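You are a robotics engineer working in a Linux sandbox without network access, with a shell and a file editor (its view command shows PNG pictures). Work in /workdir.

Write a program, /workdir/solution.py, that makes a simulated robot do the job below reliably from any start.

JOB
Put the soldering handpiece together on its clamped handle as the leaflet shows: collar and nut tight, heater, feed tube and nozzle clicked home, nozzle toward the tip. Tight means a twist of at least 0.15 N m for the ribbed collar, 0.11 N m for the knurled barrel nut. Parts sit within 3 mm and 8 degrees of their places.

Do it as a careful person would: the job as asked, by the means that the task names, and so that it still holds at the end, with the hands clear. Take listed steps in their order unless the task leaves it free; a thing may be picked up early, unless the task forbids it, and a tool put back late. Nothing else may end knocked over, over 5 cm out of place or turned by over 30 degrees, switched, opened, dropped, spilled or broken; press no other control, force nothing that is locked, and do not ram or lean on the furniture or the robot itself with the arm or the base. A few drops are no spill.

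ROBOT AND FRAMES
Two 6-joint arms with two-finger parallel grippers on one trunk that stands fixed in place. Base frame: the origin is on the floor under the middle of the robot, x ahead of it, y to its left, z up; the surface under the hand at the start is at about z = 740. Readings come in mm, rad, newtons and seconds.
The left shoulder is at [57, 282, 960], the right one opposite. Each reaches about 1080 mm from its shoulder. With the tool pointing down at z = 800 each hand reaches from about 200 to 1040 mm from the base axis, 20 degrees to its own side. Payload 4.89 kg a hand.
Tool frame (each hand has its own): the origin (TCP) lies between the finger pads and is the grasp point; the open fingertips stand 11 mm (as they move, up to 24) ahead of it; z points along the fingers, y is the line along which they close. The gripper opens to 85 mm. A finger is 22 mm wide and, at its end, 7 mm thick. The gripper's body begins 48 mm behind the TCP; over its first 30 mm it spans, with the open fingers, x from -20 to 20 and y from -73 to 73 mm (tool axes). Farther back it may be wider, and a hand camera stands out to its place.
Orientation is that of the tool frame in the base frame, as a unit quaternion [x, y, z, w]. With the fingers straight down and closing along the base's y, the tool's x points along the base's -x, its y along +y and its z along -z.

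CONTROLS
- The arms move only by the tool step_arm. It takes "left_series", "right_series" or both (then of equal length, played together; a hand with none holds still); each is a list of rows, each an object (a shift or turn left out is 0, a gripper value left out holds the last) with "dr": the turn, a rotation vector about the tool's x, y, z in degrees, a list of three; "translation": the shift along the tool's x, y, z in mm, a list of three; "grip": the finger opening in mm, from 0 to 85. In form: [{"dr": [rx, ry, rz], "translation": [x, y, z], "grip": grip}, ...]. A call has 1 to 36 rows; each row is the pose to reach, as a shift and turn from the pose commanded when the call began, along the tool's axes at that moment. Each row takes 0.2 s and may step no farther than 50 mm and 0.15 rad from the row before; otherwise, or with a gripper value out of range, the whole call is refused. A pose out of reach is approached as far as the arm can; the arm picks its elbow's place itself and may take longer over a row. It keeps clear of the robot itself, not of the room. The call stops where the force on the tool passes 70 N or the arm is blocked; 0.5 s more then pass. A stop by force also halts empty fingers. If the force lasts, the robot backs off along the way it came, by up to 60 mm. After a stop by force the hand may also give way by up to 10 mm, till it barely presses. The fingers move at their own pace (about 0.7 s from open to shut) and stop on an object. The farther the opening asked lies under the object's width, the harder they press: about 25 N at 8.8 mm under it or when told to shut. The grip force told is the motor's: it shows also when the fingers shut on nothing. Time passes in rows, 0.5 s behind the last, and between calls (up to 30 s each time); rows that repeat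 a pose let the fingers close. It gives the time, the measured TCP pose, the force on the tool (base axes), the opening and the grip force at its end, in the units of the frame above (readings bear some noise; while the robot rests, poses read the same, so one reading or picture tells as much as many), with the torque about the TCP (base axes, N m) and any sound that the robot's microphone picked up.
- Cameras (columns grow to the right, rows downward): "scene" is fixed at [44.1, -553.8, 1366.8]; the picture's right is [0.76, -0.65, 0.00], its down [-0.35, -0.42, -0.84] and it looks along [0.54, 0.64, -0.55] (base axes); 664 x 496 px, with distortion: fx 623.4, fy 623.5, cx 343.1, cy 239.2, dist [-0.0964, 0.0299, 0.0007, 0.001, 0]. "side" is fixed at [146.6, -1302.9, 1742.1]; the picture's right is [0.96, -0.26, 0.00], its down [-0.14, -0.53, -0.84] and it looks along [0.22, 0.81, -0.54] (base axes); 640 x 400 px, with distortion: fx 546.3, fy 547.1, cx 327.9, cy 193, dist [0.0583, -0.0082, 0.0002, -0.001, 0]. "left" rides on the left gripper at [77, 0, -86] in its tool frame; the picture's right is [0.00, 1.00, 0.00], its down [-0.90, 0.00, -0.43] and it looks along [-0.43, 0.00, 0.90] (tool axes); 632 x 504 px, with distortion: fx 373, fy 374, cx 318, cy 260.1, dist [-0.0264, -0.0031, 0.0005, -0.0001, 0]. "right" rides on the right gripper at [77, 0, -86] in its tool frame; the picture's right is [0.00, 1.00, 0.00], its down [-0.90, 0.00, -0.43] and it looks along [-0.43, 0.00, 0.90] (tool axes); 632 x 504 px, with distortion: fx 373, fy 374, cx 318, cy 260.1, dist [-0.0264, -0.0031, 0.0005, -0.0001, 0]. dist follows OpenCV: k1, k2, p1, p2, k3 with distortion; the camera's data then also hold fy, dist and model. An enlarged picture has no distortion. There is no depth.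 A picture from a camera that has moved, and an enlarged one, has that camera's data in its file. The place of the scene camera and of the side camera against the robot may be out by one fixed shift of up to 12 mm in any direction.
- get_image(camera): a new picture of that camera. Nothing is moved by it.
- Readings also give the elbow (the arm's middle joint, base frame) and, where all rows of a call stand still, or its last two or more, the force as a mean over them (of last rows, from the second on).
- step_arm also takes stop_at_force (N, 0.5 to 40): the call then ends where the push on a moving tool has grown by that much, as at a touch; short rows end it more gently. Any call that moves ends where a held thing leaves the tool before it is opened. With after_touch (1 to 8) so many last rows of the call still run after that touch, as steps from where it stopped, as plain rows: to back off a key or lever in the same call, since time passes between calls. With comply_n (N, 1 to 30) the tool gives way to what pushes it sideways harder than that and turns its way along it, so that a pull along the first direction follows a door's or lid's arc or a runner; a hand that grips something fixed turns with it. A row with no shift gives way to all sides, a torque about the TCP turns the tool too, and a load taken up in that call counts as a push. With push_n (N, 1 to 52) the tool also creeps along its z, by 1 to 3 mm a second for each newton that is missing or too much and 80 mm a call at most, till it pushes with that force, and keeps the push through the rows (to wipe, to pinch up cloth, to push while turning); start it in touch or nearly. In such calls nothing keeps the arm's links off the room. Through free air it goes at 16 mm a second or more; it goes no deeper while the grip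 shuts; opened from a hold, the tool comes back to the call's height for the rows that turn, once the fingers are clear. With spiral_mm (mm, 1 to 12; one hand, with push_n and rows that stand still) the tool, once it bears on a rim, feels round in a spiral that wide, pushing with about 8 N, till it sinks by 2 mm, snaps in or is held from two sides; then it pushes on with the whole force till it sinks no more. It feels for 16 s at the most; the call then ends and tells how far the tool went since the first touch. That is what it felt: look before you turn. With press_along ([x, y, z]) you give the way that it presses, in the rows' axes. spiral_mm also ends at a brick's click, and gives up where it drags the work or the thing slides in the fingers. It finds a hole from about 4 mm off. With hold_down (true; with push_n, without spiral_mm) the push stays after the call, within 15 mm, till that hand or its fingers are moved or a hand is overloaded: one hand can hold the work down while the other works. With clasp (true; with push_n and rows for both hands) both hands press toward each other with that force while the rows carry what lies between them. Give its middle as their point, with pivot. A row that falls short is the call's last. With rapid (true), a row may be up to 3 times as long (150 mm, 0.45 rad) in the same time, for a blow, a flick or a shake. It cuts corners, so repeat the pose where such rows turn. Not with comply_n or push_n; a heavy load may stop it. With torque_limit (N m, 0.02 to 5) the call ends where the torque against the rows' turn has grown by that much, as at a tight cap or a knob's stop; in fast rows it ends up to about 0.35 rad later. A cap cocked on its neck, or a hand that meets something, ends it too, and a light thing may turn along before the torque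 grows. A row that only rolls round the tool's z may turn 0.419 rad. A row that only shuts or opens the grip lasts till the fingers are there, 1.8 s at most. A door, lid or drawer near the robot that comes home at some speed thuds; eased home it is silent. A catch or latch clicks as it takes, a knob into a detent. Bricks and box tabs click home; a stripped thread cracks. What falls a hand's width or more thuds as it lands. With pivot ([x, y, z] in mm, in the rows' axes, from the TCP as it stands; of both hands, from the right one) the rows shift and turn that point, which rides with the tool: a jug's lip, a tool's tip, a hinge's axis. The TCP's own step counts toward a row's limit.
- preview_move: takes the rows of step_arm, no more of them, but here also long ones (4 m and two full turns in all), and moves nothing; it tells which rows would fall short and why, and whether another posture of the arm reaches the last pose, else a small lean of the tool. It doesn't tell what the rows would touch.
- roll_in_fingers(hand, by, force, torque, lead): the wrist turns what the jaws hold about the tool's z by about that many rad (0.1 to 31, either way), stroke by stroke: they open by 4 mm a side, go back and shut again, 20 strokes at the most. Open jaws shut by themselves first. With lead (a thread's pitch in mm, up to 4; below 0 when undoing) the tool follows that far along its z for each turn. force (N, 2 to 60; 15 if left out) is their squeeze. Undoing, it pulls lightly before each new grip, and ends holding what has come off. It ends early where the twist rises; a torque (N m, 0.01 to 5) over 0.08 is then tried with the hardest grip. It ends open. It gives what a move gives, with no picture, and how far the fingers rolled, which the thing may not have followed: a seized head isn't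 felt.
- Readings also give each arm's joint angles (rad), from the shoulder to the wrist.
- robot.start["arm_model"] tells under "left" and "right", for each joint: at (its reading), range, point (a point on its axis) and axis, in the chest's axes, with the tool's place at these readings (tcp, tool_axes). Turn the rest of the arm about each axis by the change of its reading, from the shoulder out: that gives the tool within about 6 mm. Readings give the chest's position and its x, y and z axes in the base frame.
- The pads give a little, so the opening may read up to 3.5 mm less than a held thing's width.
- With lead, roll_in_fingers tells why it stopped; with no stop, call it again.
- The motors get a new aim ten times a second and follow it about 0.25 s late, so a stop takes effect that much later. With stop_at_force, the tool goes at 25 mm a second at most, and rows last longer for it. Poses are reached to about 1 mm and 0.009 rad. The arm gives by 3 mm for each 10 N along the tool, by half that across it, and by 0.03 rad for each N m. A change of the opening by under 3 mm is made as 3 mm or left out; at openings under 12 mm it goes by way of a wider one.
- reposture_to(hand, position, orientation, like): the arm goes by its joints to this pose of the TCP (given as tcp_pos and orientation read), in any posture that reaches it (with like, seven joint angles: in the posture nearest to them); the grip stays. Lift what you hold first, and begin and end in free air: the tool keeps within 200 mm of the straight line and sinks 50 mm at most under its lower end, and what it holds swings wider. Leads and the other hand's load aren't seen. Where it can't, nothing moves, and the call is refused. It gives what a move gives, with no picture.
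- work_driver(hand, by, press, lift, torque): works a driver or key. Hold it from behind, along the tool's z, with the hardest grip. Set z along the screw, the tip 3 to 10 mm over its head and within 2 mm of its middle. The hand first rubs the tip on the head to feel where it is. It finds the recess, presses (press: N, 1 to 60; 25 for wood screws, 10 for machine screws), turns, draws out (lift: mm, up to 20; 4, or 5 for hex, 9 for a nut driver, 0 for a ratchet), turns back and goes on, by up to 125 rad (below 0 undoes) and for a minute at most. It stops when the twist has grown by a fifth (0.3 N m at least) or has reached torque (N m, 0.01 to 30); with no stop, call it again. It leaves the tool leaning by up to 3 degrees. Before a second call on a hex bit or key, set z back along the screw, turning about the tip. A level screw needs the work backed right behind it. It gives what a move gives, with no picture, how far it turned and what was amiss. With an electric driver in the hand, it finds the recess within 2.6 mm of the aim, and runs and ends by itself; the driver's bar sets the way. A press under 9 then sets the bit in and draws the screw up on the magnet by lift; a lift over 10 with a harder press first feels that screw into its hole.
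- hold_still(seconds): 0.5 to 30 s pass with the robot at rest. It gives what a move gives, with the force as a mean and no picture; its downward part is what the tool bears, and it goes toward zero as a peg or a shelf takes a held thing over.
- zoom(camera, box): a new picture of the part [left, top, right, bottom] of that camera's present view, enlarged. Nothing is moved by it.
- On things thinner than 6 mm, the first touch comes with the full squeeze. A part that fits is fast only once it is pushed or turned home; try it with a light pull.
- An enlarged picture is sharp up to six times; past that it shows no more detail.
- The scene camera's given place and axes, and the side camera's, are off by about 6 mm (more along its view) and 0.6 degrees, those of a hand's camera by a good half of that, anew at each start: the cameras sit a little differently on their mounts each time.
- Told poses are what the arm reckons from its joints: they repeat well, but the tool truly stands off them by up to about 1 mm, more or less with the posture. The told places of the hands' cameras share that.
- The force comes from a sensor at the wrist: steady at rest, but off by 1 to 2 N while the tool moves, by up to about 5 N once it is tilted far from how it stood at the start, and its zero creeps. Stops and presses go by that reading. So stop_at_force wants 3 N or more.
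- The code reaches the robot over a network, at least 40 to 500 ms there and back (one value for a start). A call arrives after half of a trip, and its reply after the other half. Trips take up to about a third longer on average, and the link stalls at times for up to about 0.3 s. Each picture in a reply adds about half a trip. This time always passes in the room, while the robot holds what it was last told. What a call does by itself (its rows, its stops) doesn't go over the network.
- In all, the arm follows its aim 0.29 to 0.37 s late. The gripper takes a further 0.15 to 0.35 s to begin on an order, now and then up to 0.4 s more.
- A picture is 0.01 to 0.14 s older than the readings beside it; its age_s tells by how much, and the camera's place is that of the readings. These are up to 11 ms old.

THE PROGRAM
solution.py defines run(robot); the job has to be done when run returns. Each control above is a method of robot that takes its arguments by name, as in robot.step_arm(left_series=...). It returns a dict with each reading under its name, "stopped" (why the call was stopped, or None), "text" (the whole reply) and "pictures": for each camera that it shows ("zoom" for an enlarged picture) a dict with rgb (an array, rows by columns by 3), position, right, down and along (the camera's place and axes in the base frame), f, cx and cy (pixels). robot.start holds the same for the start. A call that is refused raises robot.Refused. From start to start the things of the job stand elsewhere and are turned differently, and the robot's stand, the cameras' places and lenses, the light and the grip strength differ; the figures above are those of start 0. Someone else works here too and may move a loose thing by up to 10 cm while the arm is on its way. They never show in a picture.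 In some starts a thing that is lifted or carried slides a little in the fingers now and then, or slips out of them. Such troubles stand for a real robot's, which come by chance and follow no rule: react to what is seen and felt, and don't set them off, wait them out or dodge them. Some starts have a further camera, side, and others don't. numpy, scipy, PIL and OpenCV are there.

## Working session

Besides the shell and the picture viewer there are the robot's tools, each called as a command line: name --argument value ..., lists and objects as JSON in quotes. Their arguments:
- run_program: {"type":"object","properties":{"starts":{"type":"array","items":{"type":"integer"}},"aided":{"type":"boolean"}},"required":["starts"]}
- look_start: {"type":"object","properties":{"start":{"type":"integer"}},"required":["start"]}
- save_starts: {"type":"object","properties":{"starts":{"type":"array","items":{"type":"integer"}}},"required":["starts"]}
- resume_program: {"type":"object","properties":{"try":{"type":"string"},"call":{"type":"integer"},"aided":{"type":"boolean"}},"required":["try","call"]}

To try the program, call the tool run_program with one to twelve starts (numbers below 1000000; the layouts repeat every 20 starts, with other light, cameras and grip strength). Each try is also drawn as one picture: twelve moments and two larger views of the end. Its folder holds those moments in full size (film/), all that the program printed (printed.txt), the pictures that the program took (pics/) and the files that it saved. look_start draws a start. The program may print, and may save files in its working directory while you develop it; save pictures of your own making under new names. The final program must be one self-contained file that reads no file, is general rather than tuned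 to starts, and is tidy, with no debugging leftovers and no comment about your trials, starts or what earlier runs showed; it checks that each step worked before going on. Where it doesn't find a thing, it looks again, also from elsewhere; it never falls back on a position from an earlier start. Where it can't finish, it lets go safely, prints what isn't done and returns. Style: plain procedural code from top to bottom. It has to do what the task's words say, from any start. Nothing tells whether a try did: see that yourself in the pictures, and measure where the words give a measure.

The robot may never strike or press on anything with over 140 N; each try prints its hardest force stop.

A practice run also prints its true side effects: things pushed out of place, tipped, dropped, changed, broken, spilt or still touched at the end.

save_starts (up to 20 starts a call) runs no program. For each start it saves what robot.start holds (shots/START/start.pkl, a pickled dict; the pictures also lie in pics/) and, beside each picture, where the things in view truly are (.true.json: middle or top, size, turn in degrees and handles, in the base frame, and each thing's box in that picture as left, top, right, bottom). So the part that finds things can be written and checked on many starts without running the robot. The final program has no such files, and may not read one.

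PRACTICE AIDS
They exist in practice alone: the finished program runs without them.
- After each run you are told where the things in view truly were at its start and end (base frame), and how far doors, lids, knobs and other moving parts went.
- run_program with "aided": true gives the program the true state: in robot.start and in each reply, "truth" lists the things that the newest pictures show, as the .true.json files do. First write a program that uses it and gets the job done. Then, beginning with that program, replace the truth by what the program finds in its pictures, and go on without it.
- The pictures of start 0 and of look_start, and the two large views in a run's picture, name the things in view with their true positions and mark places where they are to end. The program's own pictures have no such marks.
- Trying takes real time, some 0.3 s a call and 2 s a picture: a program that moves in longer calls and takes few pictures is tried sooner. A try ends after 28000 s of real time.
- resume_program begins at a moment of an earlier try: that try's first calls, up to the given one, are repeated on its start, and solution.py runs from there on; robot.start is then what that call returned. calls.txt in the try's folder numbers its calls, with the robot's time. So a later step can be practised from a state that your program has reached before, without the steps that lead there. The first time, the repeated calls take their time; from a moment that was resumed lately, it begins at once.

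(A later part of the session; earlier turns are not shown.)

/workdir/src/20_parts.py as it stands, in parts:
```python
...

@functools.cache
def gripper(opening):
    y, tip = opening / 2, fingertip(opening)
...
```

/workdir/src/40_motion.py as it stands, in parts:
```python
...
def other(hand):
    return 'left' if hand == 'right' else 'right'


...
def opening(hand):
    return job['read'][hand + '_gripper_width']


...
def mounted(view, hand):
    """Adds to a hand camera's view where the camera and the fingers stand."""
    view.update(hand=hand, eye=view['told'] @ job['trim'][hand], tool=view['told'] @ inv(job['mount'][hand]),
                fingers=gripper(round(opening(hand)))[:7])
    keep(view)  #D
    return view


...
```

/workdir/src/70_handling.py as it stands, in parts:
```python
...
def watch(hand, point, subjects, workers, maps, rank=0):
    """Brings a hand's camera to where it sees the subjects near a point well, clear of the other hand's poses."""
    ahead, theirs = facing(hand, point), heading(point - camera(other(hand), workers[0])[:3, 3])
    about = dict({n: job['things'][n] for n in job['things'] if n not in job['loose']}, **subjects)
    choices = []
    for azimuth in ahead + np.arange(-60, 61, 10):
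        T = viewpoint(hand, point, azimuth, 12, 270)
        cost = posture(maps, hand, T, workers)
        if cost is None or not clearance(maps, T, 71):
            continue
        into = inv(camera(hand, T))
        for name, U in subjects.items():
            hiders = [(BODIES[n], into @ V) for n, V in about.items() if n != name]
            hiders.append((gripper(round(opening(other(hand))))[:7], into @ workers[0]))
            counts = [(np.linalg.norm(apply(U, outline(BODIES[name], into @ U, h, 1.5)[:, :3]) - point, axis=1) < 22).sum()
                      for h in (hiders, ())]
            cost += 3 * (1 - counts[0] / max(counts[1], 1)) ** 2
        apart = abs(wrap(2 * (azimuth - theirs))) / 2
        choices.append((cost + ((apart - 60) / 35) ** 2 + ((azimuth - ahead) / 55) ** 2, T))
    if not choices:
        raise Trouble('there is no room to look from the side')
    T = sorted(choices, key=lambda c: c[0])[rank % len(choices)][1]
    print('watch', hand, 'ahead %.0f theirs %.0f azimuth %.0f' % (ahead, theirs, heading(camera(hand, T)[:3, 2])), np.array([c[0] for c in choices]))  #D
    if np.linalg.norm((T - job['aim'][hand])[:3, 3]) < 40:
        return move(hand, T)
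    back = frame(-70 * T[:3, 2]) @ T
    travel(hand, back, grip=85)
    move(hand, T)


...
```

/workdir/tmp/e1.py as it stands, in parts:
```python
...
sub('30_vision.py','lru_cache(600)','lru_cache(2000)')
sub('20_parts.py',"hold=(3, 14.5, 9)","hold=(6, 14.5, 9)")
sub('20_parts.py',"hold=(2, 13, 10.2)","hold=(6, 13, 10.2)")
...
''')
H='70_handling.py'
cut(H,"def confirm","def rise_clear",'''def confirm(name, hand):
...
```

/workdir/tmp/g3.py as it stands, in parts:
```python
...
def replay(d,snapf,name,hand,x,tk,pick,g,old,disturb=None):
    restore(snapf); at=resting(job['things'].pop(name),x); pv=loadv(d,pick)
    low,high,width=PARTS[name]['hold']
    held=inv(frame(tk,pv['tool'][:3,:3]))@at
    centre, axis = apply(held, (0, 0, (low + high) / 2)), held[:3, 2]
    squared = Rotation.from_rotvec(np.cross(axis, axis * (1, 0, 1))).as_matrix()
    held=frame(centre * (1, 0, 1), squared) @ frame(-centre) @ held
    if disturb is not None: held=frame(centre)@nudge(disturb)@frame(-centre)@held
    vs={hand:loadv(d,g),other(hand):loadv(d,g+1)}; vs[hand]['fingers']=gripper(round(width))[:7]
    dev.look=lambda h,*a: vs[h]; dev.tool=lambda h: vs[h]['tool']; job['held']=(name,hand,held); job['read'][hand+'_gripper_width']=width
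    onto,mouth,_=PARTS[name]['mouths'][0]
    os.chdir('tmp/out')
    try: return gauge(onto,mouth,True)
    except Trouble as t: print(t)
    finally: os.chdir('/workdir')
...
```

View /workdir/tmp/m.png

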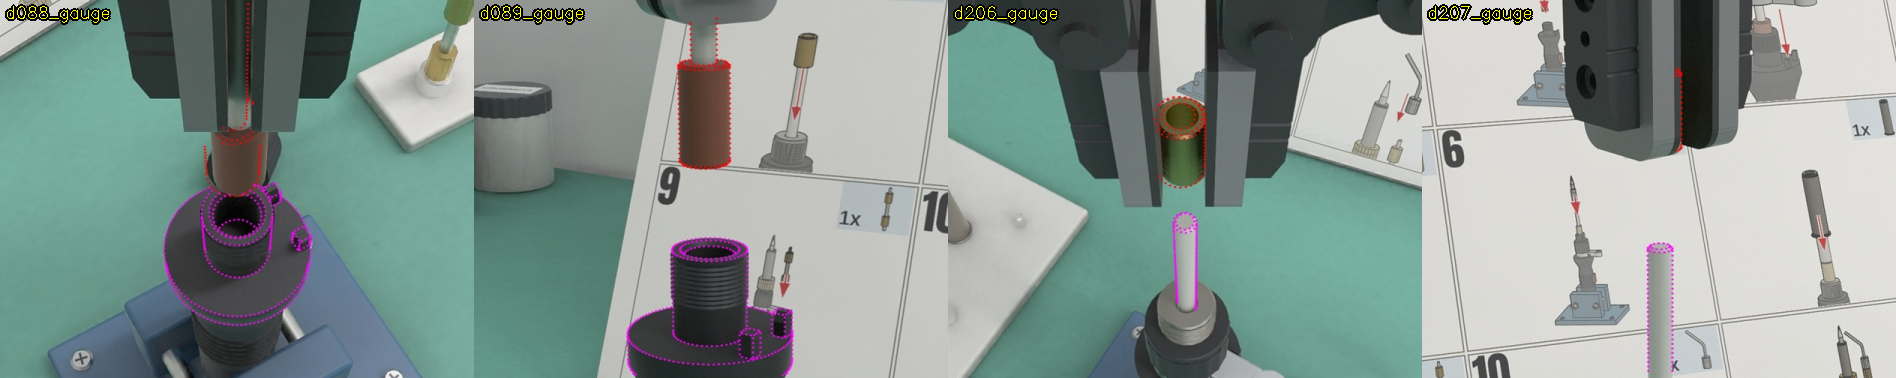

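```bash
cd /workdir && cat > tmp/e2.py <<'E'
from tmp.ed import *
sub('20_parts.py','''@functools.cache
def gripper_skin''','''def shroud(opening):
    """The fingers and the palm, a little enlarged so that they also hide the edges right beside their own."""
    return [dict(solid, span=solid['span'] + [[-0.8], [0.8]]) for solid in gripper(round(opening))[:7]]


@functools.cache
def gripper_skin''')
sub('40_motion.py',"fingers=gripper(round(opening(hand)))[:7])","fingers=shroud(opening(hand)))")
sub('70_handling.py',"gripper(round(opening(other(hand))))[:7]","shroud(opening(other(hand)))")
sub('/workdir/tmp/g3.py',"gripper(round(width))[:7]","shroud(width-.4)")
E
./py tmp/e2.py; ./py tmp/g3.py 40 43 44 46 47 49 50 2>&1 | cut -c1-150 | sed 's/gauge//; s/wide//' | grep -E 'heater|spacer|nozzle|tip|clearly'
```

```text
40 88 0.52 0.77 0.43 0.8  ->  heater  [0.77 0.79 0.83 0.8 ] slid [ 0.48 -0.41 -0.55] [ 0.06 -0.13  0.  ] [ 0.61 -0.26  0.16] [-0.55  1.09 -0.
40 206 0.78 0.93 0.09 0.89 ->  spacer  [0.83 0.93 0.52 0.89] slid [ 0.46  0.02 -2.33] [-0.03 -0.06 -0.  ] [-1.25  0.24  0.32] [ 0.16 -0.14  0
43 88 0.43 0.82 0.27 0.76 ->  heater  [0.88 0.81 0.78 0.8 ] slid [-0.54  0.09 -0.56] [ 0.05 -0.01  0.  ] [-0.37 -0.23 -0.23] [ 1.45  0.97 -0.
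43 244 0.76 0.87 0.74 0.8  ->  spacer  [0.76 0.86 0.   0.79] slid [-0.08  0.3  -0.59] [-0.06 -0.13 -0.  ] [ 0.02 -0.36  0.05] [ 0.29  0.   -0
43 301 0.84 0.89 0.85 0.84 ->  tip  [0.77 0.89 0.91 0.84] slid [-0.23  0.16 -0.61] [0.22 0.05 0.  ] [-0.5  -0.15  0.09] [ 0.84  0.02 -0.61]
43 488 0.2  0.76 0.15 0.76 ->  nozzle  [0.86 0.76 0.   0.76] slid [-0.02  0.38 -0.49] [ 0.14 -0.07 -1.96] [-0.53 -0.33  0.51] [ 0.7  -0.61 -0
44 88 0.56 0.82 0.81 0.77 ->  heater  [0.91 0.8  0.8  0.77] slid [ 0.11  0.52 -0.49] [-0.   -0.05 -0.  ] [-0.74 -0.15 -0.33] [ 1.69  0.99 -0.
46 88 0.37 0.8  0.3  0.81 ->  heater  [0.51 0.82 0.82 0.81] slid [ 0.07  0.67 -1.62] [ 0.15 -0.11  0.  ] [-0.28  0.91  0.21] [ 0.76 -1.58 -0.
46 206 0.83 0.78 0.   0.85 ->  spacer  [0.84 0.78 0.   0.85] slid [-0.47  1.02 -0.52] [-0.03 -0.06  0.  ] [ 0.47  0.96 -0.04] [ 0.25 -1.63 -0
46 229 0.79 0.86 0.74 0.83 ->  tip  [0.74 0.86 0.77 0.83] slid [ 0.29  1.1  -2.07] [-0.1   0.08  0.  ] [0.06 1.09 0.19] [ 0.26 -1.87 -0.66]
46 349 0.3  0.74 0.08 0.75 ->  nozzle  [0.82 0.73 0.18 0.77] slid [-0.04 -1.11 -0.11] [ 0.05 -0.04 -1.89] [ 0.16 -1.07  0.13] [-0.45  2.7   0
46 376 0.79 0.8  0.1  0.75 ->  nozzle  [0.8  0.8  0.01 0.75] slid [-0.43  0.9  -1.07] [0.41 0.1  2.31] [0.28 0.87 0.23] [-0.52 -2.61 -0.3 ]
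47 88 0.82 0.76 0.72 0.78 ->  heater  [0.86 0.78 0.73 0.78] slid [ 0.21  0.6  -0.89] [ 0.31 -0.04  0.  ] [-0.57  0.47  0.13] [ 1.55 -0.63 -0.
47 267 0.8  0.81 0.43 0.85 ->  spacer  [0.84 0.81 0.   0.85] slid [-0.15  0.6  -0.22] [ 0.02 -0.03 -0.  ] [-0.39  0.71  0.08] [ 0.33 -1.22 -0
47 312 0.77 0.86 0.79 0.79 ->  tip  [0.78 0.86 0.81 0.8 ] slid [ 0.84  0.59 -1.55] [ 0.13  0.07 -0.  ] [-0.69  0.49  0.21] [ 0.88 -1.16 -0.54
47 439 0.39 0.78 0.   0.76 ->  nozzle  [0.82 0.78 0.   0.76] slid [ 0.25  0.05 -1.04] [-0.07 -0.14 -0.27] [ 0.73 -0.14  0.25] [-1.53  1.06  0
49 88 0.9  0.83 0.83 0.81 ->  heater  [0.96 0.82 0.83 0.81] slid [-0.96  0.65 -0.45] [ 0.11 -0.02  0.  ] [-0.61  0.72 -0.23] [ 1.44 -0.69 -0.
49 364 0.76 0.83 0.09 0.79 ->  spacer  [ 0.8   0.83 -0.    0.79] slid [-0.9   0.52 -0.05] [-0.03 -0.01  0.  ] [-0.3   0.49 -0.04] [ 0.14 -0.9
49 407 0.71 0.88 0.75 0.82 ->  tip  [0.81 0.88 0.76 0.82] slid [ 0.41  0.6  -2.16] [-0.    0.16 -0.  ] [-0.47  0.71 -0.12] [ 0.54 -1.51  0.5 
49 534 0.59 0.73 0.16 0.76 ->  nozzle  [0.8  0.71 0.39 0.77] slid [ 0.41 -0.53 -2.46] [ 0.1 -0.1 -1.1] [0.66 0.28 0.41] [-1.23  1.62 -0.67]
50 88 0.88 0.77 0.85 0.79 ->  heater  [0.89 0.77 0.84 0.79] slid [-1.   -0.34  1.  ] [ 0.03 -0.06  0.  ] [ 0.66 -0.5  -1.23] [1.15 2.1  0.89]
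50 203 0.64 0.87 0.5  0.85 ->  spacer  [0.83 0.87 0.   0.85] slid [-1.03 -0.43 -0.01] [ 0.02 -0.1   0.  ] [-0.05 -0.2   0.17] [-0.03  0.15  0
50 246 0.66 0.89 0.94 0.71 ->  tip  [0.81 0.89 0.93 0.71] slid [ 0.38 -0.38 -0.39] [ 0.02 -0.15  0.  ] [-0.2  -0.18  0.16] [0.74 0.49 0.31]
50 373 0.54 0.68 0.35 0.76 ->  nozzle  [0.82 0.71 0.37 0.76] slid [-0.18  1.13  0.23] [ 0.1  -0.24 -0.72] [-0.24  0.82  0.45] [-0.42  0.14 -0
```

```bash
cd /workdir && ls && wc -l src/*.py
```

```text
build.py
dev.py
dev_shape.py
dm.py
lg.sh
lib0.py
log.sh
mkres.py
mos.py
pics
py
runs
shots
solution.py
src
start0
tmp
    9 src/00_head.py
   33 src/05_debug.py
  157 src/10_geometry.py
   98 src/20_parts.py
  203 src/30_vision.py
  205 src/40_motion.py
  209 src/50_planning.py
  133 src/60_finding.py
  126 src/65_survey.py
  268 src/70_handling.py
  178 src/90_main.py
 1619 total
```

```bash
cd /workdir && cat src/00_head.py src/05_debug.py src/10_geometry.py src/20_parts.py
```

```text
"""Assembles the soldering handpiece on its clamped handle."""
import functools
import itertools
import math

import cv2
import numpy as np
from scipy.optimize import least_squares
from scipy.spatial.transform import Rotation
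import pickle, time, zlib  #D
np.set_printoptions(precision=2, suppress=True, linewidth=170)  #D
DBG = {'n': 0, 'calls': 0}  #D
def trace(control, arguments, reply):  #D
    DBG['calls'] += 1  #D
    if control in ('zoom', 'get_image'): return  #D
    extra = [l for l in reply['text'].split('\n') if not l.startswith(('left_', 'right_', 'chest', 'time_s')) and 'joints allow' not in l]  #D
    a = {k: (len(v) if k.endswith('series') else v) for k, v in arguments.items()}  #D
    h = arguments.get('hand') or ('left' if 'left_series' in arguments else 'right')  #D
    if extra or len(a) > 1: print('   #%d t=%.0f' % (DBG['calls'], reply.get('time_s', 0)), control, a, reply.get(h + '_tcp_pos'), 'F', reply.get(h + '_contact_force'), 'w', reply.get(h + '_gripper_width'), '|', ' '.join(extra)[:500])  #D
def keep(view):  #D
    view['n'] = DBG['calls']  #D
    pickle.dump({k: v for k, v in view.items() if k in ('eye', 'tool', 'told', 'f', 'centre', 'hand')}, open('v%03d.pkl' % view['n'], 'wb'))  #D
def show(tag, view, items=()):  #D
    im = (255 * (view['rgb'][..., ::-1] / 255.) ** .7).astype(np.uint8).copy()  #D
    for k, (body, T, hid) in enumerate(items):  #D
        uv, _ = edge_pixels(view, outline(body, T, hid, 1.0), T)  #D
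        for u in uv[in_picture(view, uv)]: cv2.circle(im, tuple(np.round(u * 16).astype(int)), 13, [(0, 0, 255), (255, 0, 255), (0, 255, 255), (255, 255, 0)][k % 4], -1, cv2.LINE_AA, 4)  #D
    cv2.imwrite('d%03d_%s.jpg' % (view['n'], tag), im)  #D
def show_sights(tag, sights, x):  #D
    for n in {s[0]['n'] for s in sights}:  #D
        mine = [s for s in sights if s[0]['n'] == n]  #D
        show(tag, mine[0][0], [(b, p(x), h) for _, b, p, h in mine])  #D
def snap(tag):  #D
    open('s%03d_%s.pkl.z' % (DBG['calls'], tag), 'wb').write(zlib.compress(pickle.dumps({k: v for k, v in job.items() if k not in ('robot', 'read', 'views')} | {'read': {k: v for k, v in job['read'].items() if k != 'pictures'}})))  #D
    print('== snap', tag, 'call', DBG['calls'], 't', job['read']['time_s'], 'cpu %.0f' % time.process_time())  #D
import builtins  #D
def start_log():  #D
    log = open('log.txt', 'w')  #D
    def both(*a, **k):  #D
        builtins.print(*a, file=log, flush=True)  #D
        if str(a[0]).startswith(('Setback', 'Giving', 'Not done', 'The hand')): builtins.print('#%d' % DBG['calls'], *a)  #D
    globals()['print'] = both  #D


# ---------------------------------------------------------------- frames

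def frame(p=(0, 0, 0), R=None):
    T = np.eye(4)
    T[:3, 3] = p
    if R is not None:
        T[:3, :3] = R
    return T


def shift(x=0.0, y=0.0, z=0.0):
    return frame((x, y, z))


def turn(axis, degrees):
    return frame(R=Rotation.from_euler(axis, degrees, degrees=True).as_matrix())


def nudge(x):
    """A small motion: a shift in mm and a rotation vector in degrees."""
    return frame(x[:3], Rotation.from_rotvec(np.radians(x[3:6])).as_matrix())


def inv(T):
    return frame(-T[:3, :3].T @ T[:3, 3], T[:3, :3].T)


def apply(T, points):
    return np.asarray(points, float) @ T[:3, :3].T + T[:3, 3]


def rotvec(T):
    return np.degrees(Rotation.from_matrix(T[:3, :3]).as_rotvec())


def heading(v):
    return math.degrees(math.atan2(v[1], v[0]))


def wrap(degrees):
    return (degrees + 180.0) % 360.0 - 180.0


def lean(T):
    """Angle between a frame's z axis and the vertical."""
    return math.degrees(math.acos(np.clip(T[2, 2], -1, 1)))


# ---------------------------------------------------------------- solids

def block(xs, ys, zs, at=None, drawn=True):
    return {'span': np.sort(np.array([xs, ys, zs], float)).T, 'drawn': drawn,
            'at': np.eye(4) if at is None else at}


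def lathe(profile, at=None, drawn=True):
    """A turned solid from its closed (radius, height) profile."""
    profile = np.array(profile, float)
    radius, top, low = *profile.max(0), profile[:, 1].min()
    grid = np.zeros((int((top - low + 2) * 10), int((radius + 1) * 10)), np.uint8)
    cv2.fillPoly(grid, [np.round((profile - (0, low - 1)) * 10).astype(np.int32)], 1)
    grid = cv2.erode(grid, np.ones((3, 3), np.uint8), borderType=cv2.BORDER_REPLICATE)
    return dict(block((-radius, radius), (-radius, radius), (low, top), at, drawn), profile=profile, grid=grid > 0)


def surface(body, gap):
    """Points all over a body's faces."""
    pieces = []
    for solid in body:
        if 'profile' in solid:
            ring = np.vstack([np.linspace(a, b, int(np.linalg.norm(b - a) / gap) + 2)
                              for a, b in zip(solid['profile'], np.roll(solid['profile'], -1, axis=0))])
            a = np.linspace(0, 2 * np.pi, int(2 * np.pi * ring[:, 0].max() / gap) + 4, endpoint=False)
            points = np.stack(np.broadcast_arrays(ring[:, :1] * np.cos(a), ring[:, :1] * np.sin(a), ring[:, 1:]), -1)
        else:
            ticks = [np.linspace(lo, hi, int((hi - lo) / gap) + 2) for lo, hi in solid['span'].T]
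            points = np.vstack([np.stack(np.meshgrid(*ticks[:k], solid['span'][:, k], *ticks[k + 1:]), -1).reshape(-1, 3)
                                for k in range(3)])
        pieces.append(apply(solid['at'], points.reshape(-1, 3)))
    return np.vstack(pieces)


def hides(solid, points, eye):
    """Which of the points the solid covers as seen from eye."""
    M = inv(solid['at'])
    p = apply(M, points)
    way = apply(M, eye) - p
    way = way / np.linalg.norm(way, axis=1, keepdims=True) + 1e-9
    a, b = (solid['span'][0] + 0.1 - p) / way, (solid['span'][1] - 0.1 - p) / way
    near, far = np.maximum(np.minimum(a, b).max(1), 0.3), np.maximum(a, b).min(1)
    hit = near < far
    if 'grid' in solid and hit.any():
        t = near[hit, None] + (far - near)[hit, None] * np.linspace(0, 1, 48) ** 1.5
        q = p[hit, None] + t[..., None] * way[hit, None]
        r = np.minimum(np.round(np.hypot(q[..., 0], q[..., 1]) * 10), solid['grid'].shape[1] - 1).astype(int)
        z = np.round((q[..., 2] - solid['span'][0, 2] + 1) * 10).astype(int)
        hit[hit] = solid['grid'][z, r].any(1)
    return hit


def segment(a, b, gap):
    a, b = np.array(a, float), np.array(b, float)
    length = np.linalg.norm(b - a)
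    n = max(1, int(length / gap))
    t = (np.arange(n)[:, None] + 0.5) / n
    return np.hstack([a + t * (b - a), np.tile((b - a) / length, (n, 1))])


def solid_edges(solid, eye, gap):
    """Points with tangents along a solid's creases and its contour as seen from eye."""
    pieces = []
    if 'profile' not in solid:
        lo, hi = solid['span']
        for k in range(3):
            for u, v in itertools.product((lo, hi), repeat=2):
                a = np.zeros(3)
                a[k], a[k - 1], a[k - 2] = lo[k], u[k - 1], v[k - 2]
                b = a.copy()
                b[k] = hi[k]
                pieces.append(segment(a, b, gap))
    else:
        e = apply(inv(solid['at']), eye)
        far, bearing = max(math.hypot(e[0], e[1]), 1e-6), math.atan2(e[1], e[0])
        profile = solid['profile']
        for (r0, z0), (r1, z1) in zip(profile, np.roll(profile, -1, axis=0)):
            if r0 > 0.4:
                a = np.linspace(0, 2 * np.pi, max(12, int(2 * np.pi * r0 / gap)), endpoint=False)
                pieces.append(np.stack([r0 * np.cos(a), r0 * np.sin(a), z0 + 0 * a,
                                        -np.sin(a), np.cos(a), 0 * a], 1))
            if z1 - z0 > 0.9 and r0 + r1 > 0:
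                c = (r0 + (r1 - r0) / (z1 - z0) * (e[2] - z0)) / far
                for a in ((bearing - math.acos(c), bearing + math.acos(c)) if abs(c) < 1 else ()):
                    pieces.append(segment((r0 * math.cos(a), r0 * math.sin(a), z0),
                                          (r1 * math.cos(a), r1 * math.sin(a), z1), gap))
    e = np.vstack(pieces)
    return np.hstack([apply(solid['at'], e[:, :3]), e[:, 3:] @ solid['at'][:3, :3].T])


def outline(body, T, hiders=(), gap=0.8):
    """The visible edges of a body; T and the hiders' frames lead into the camera's frame."""
    e = np.vstack([solid_edges(s, inv(T)[:3, 3], gap) for s in body if s['drawn']])
    for other, U in [(body, T)] + list(hiders):
        for solid in other:
            e = e[~hides(solid, apply(inv(U) @ T, e[:, :3]), inv(U)[:3, 3])]
    return e


def contour(body, T, edges):
    """The edges along a body's silhouette, with every fourth of the others."""
    eye = inv(T)[:3, 3]
    way = (edges[:, :3] - eye) / np.linalg.norm(edges[:, :3] - eye, axis=1, keepdims=True)
    aside = np.cross(way, edges[:, 3:])
    aside *= 0.4 / (np.linalg.norm(aside, axis=1, keepdims=True) + 1e-9)
    covered = [np.any([hides(solid, edges[:, :3] + 100 * way + s * aside, eye) for solid in body], axis=0) for s in (-1, 1)]
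    return edges[~np.all(covered, axis=0) | (np.arange(len(edges)) % 4 == 0)]


# ---------------------------------------------------------------- the kit
# Parts have their origin at the middle of their lower end, z up as they sit on the handle.
# The handle's origin is on the table, with the lugs toward -y.

SHOULDER, NECK_TOP, EYE, PLATE = 112.0, 130.0, 28.0, 8.0

HANDLE = ([lathe([(0, 91), (10, 91), (17, 106), (17, SHOULDER), (7.6, SHOULDER), (7.6, NECK_TOP), (6, NECK_TOP),
                  (5.2, 129), (5.2, 116), (0, 116)]),
           lathe([(0, PLATE), (12, PLATE), (12, 91), (0, 91)], drawn=False)]
          + [block((5 * s, 8 * s), (-14.8, -11.8), (SHOULDER, 117)) for s in (-1, 1)])
CLAMP = ([block((-39, 39), (-54, 54), (0, PLATE))]
         + [block((11 * s, 25.5 * s), (-25.5, 25.5), (PLATE, 47), drawn=False) for s in (-1, 1)]
         + [block((-31, 28), (-22, 22), (20, 36), drawn=False)]
         + [lathe([(0, PLATE), (3, PLATE), (3, 9.5), (0, 10)], shift(x, y)) for x in (-30, 30) for y in (-45, 45)])

BODIES = {
    'heater': [lathe([(0, 0), (4.5, 0), (5, 0.5), (5, 19.5), (4.5, 20), (2.5, 20), (2.5, 77.5), (2, 78), (0, 78)])],
    'bracket': [lathe([(8.3, 0), (11.5, 0), (11.5, 7.4), (11.1, 7.8), (8.3, 7.8)]),
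                lathe([(2.7, 0), (6.5, 0), (6.5, 7.4), (6.1, 7.8), (3.5, 7.8), (2.7, 7)], shift(EYE)),
                block((10.4, 23), (-4.6, 4.6), (0, 7.8))],
    'collar': [lathe([(8.3, 1), (9.3, 0), (11.8, 0), (12.3, 0.5), (12.3, 17.8), (11.8, 18), (11.6, 20), (10.9, 20.6),
                      (7.8, 20.6), (7.8, 31.2), (3, 31.2), (3, 22), (5.5, 22), (5.5, 12), (8.3, 12)])],
    'spacer': [lathe([(2.8, 0), (4.5, 0), (4.5, 14.5), (4.07, 15), (2.8, 15)])],
    'tip': [lathe([(2.7, 0), (4.5, 0), (4.5, 31.4), (3.1, 32), (3.1, 41.6), (0.6, 56.5), (0, 56.5), (0, 31), (2.7, 31)])],
    'barrel': [lathe([(4.8, 0), (7.6, 0), (7.6, 1.25), (6.35, 1.25), (6.35, 49), (5.76, 49.5), (3.5, 49.5),
                      (3.5, 46.5), (4.8, 46.5)])],
    'nut': [lathe([(8.3, 0), (11.4, 0), (11.4, 14.4), (11.06, 14.8), (6.7, 14.8), (6.7, 9.6), (8.3, 9.6)])],
    'tube': [lathe([(0, 0), (2.4, 0), (2.4, 8), (5.1, 8), (5.1, 21.3), (4.6, 21.8), (2.4, 21.8), (2.4, 41.7), (5.1, 41.7),
                    (5.1, 55.1), (4.6, 55.6), (1.8, 55.6), (1.8, 62.6), (1, 63.6), (0, 63.6)])],
    'nozzle': [lathe([(2, 0), (5.1, 0), (5.1, 13.1), (4.6, 13.6), (1.58, 13.6), (1.58, 28), (0, 28), (0, 8), (2, 8)]),
               lathe([(0, 2), (1.58, 2), (1.58, 27), (0, 27)], shift(z=29.5) @ turn('y', 50.8))],
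}

# seat: the part's place on the handle; hold: the stretch that the fingers may take, and its width;
# mouths: what it passes on its way down, where, and how closely in line; thread: how far over its seat it
# comes to rest before it is screwed down; rests: how it may stand or lie when loose, as (tilt, spin).
OVER_HEATER = ('heater', (0, 0, 78), 0.4)
STANDS, LIES, ON_ITS_HEAD = (0, 0), (90, 0), (180, 0)
PARTS = {
    'heater': dict(seat=shift(z=116), hold=(22, 46, 5), mouths=[('handle', (0, 0, NECK_TOP), 0.4)], clicks=True,
                   rests=[STANDS, (91.5, 0)]),
    'bracket': dict(seat=shift(z=SHOULDER) @ turn('z', -90), hold=(0, 7.6, 23), keyed=True, rests=[STANDS],
                    mouths=[('heater', (0, 0, 78), 1.5), ('handle', (0, 0, NECK_TOP), 0.4)]),
    'collar': dict(seat=shift(z=120), hold=(0.5, 17.5, 24.8), mouths=[OVER_HEATER], twist=0.15, thread=4.7, brass=False,
                   rests=[(110, 0), STANDS, LIES, ON_ITS_HEAD]),
    'spacer': dict(seat=shift(z=151.5), hold=(6, 14.5, 9), mouths=[OVER_HEATER], brass=True, rests=[STANDS, LIES]),
    'tip': dict(seat=shift(z=166.6), hold=(16, 31, 9), mouths=[OVER_HEATER], rests=[STANDS, LIES]),
    'barrel': dict(seat=shift(z=151.5), hold=(22, 44, 12.7), mouths=[('tip', (0, 0, 56.5), 0.4)],
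                   rests=[STANDS, (91.5, 0), ON_ITS_HEAD]),
    'nut': dict(seat=shift(z=144), hold=(3, 14.4, 23), twist=0.11, thread=4.0, brass=True,
                mouths=[('tip', (0, 0, 56.5), 1.5), ('barrel', (0, 0, 49.5), 0.4)], rests=[STANDS, LIES, ON_ITS_HEAD]),
    'tube': dict(seat=shift(0, -EYE, SHOULDER), hold=(42, 55, 10.2), mouths=[('bracket', (EYE, 0, 7.8), 0.4)],
                 clicks=True, rests=[STANDS, LIES]),
    'nozzle': dict(seat=shift(0, -EYE, 168) @ turn('z', 90), hold=(6, 13, 10.2), mouths=[('tube', (0, 0, 63.6), 0.4)],
                   clicks=True, keyed=True, rests=[STANDS, (90, 80), (90, -80)]),
}
BODIES['handle'] = HANDLE


# ---------------------------------------------------------------- the gripper

DOWN = turn('y', 180)
PALM = -48.0
# The gripper goes the last stretch to a grasp, and the first from it, along its fingers.
STANDOFF = 25.0


def fingertip(opening):
    """How far the fingertips stand ahead of the TCP."""
    return math.sqrt(57.1 ** 2 - (opening / 2 - 4.9) ** 2) - 33.2


@functools.cache
def gripper(opening):
    y, tip = opening / 2, fingertip(opening)
    body = []
    for s in (-1, 1):
        body += [block((-11, 11), (s * y, s * (y + 7.5)), (tip - 37.5, tip)),
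                 block((-8, 8), (s * (y + 7), s * (y + 15)), (tip - 40, tip - 3)),
                 block((-20, 20), (s * (y + 1), s * (y + 32)), (-62, tip - 38))]
    return body + [block((-21, 21), (-max(66, y + 32), max(66, y + 32)), (-95, PALM)),
                   block((-40, 40), (-42, 42), (-150, -78)),
                   block((40, 100), (-20, 20), (-130, -72)),
                   block((-60, -40), (-28, 28), (-118, -82))]


def shroud(opening):
    """The fingers and the palm, a little enlarged so that they also hide the edges right beside their own."""
    return [dict(solid, span=solid['span'] + [[-0.8], [0.8]]) for solid in gripper(round(opening))[:7]]


@functools.cache
def gripper_skin(opening):
    body = gripper(opening)
    points = np.vstack([surface(body[0:2] + body[3:5], 2.5), surface(body[2:3] + body[5:], 5)])
    return np.vstack([points, points[::3] - (0, 0, STANDOFF)])
```

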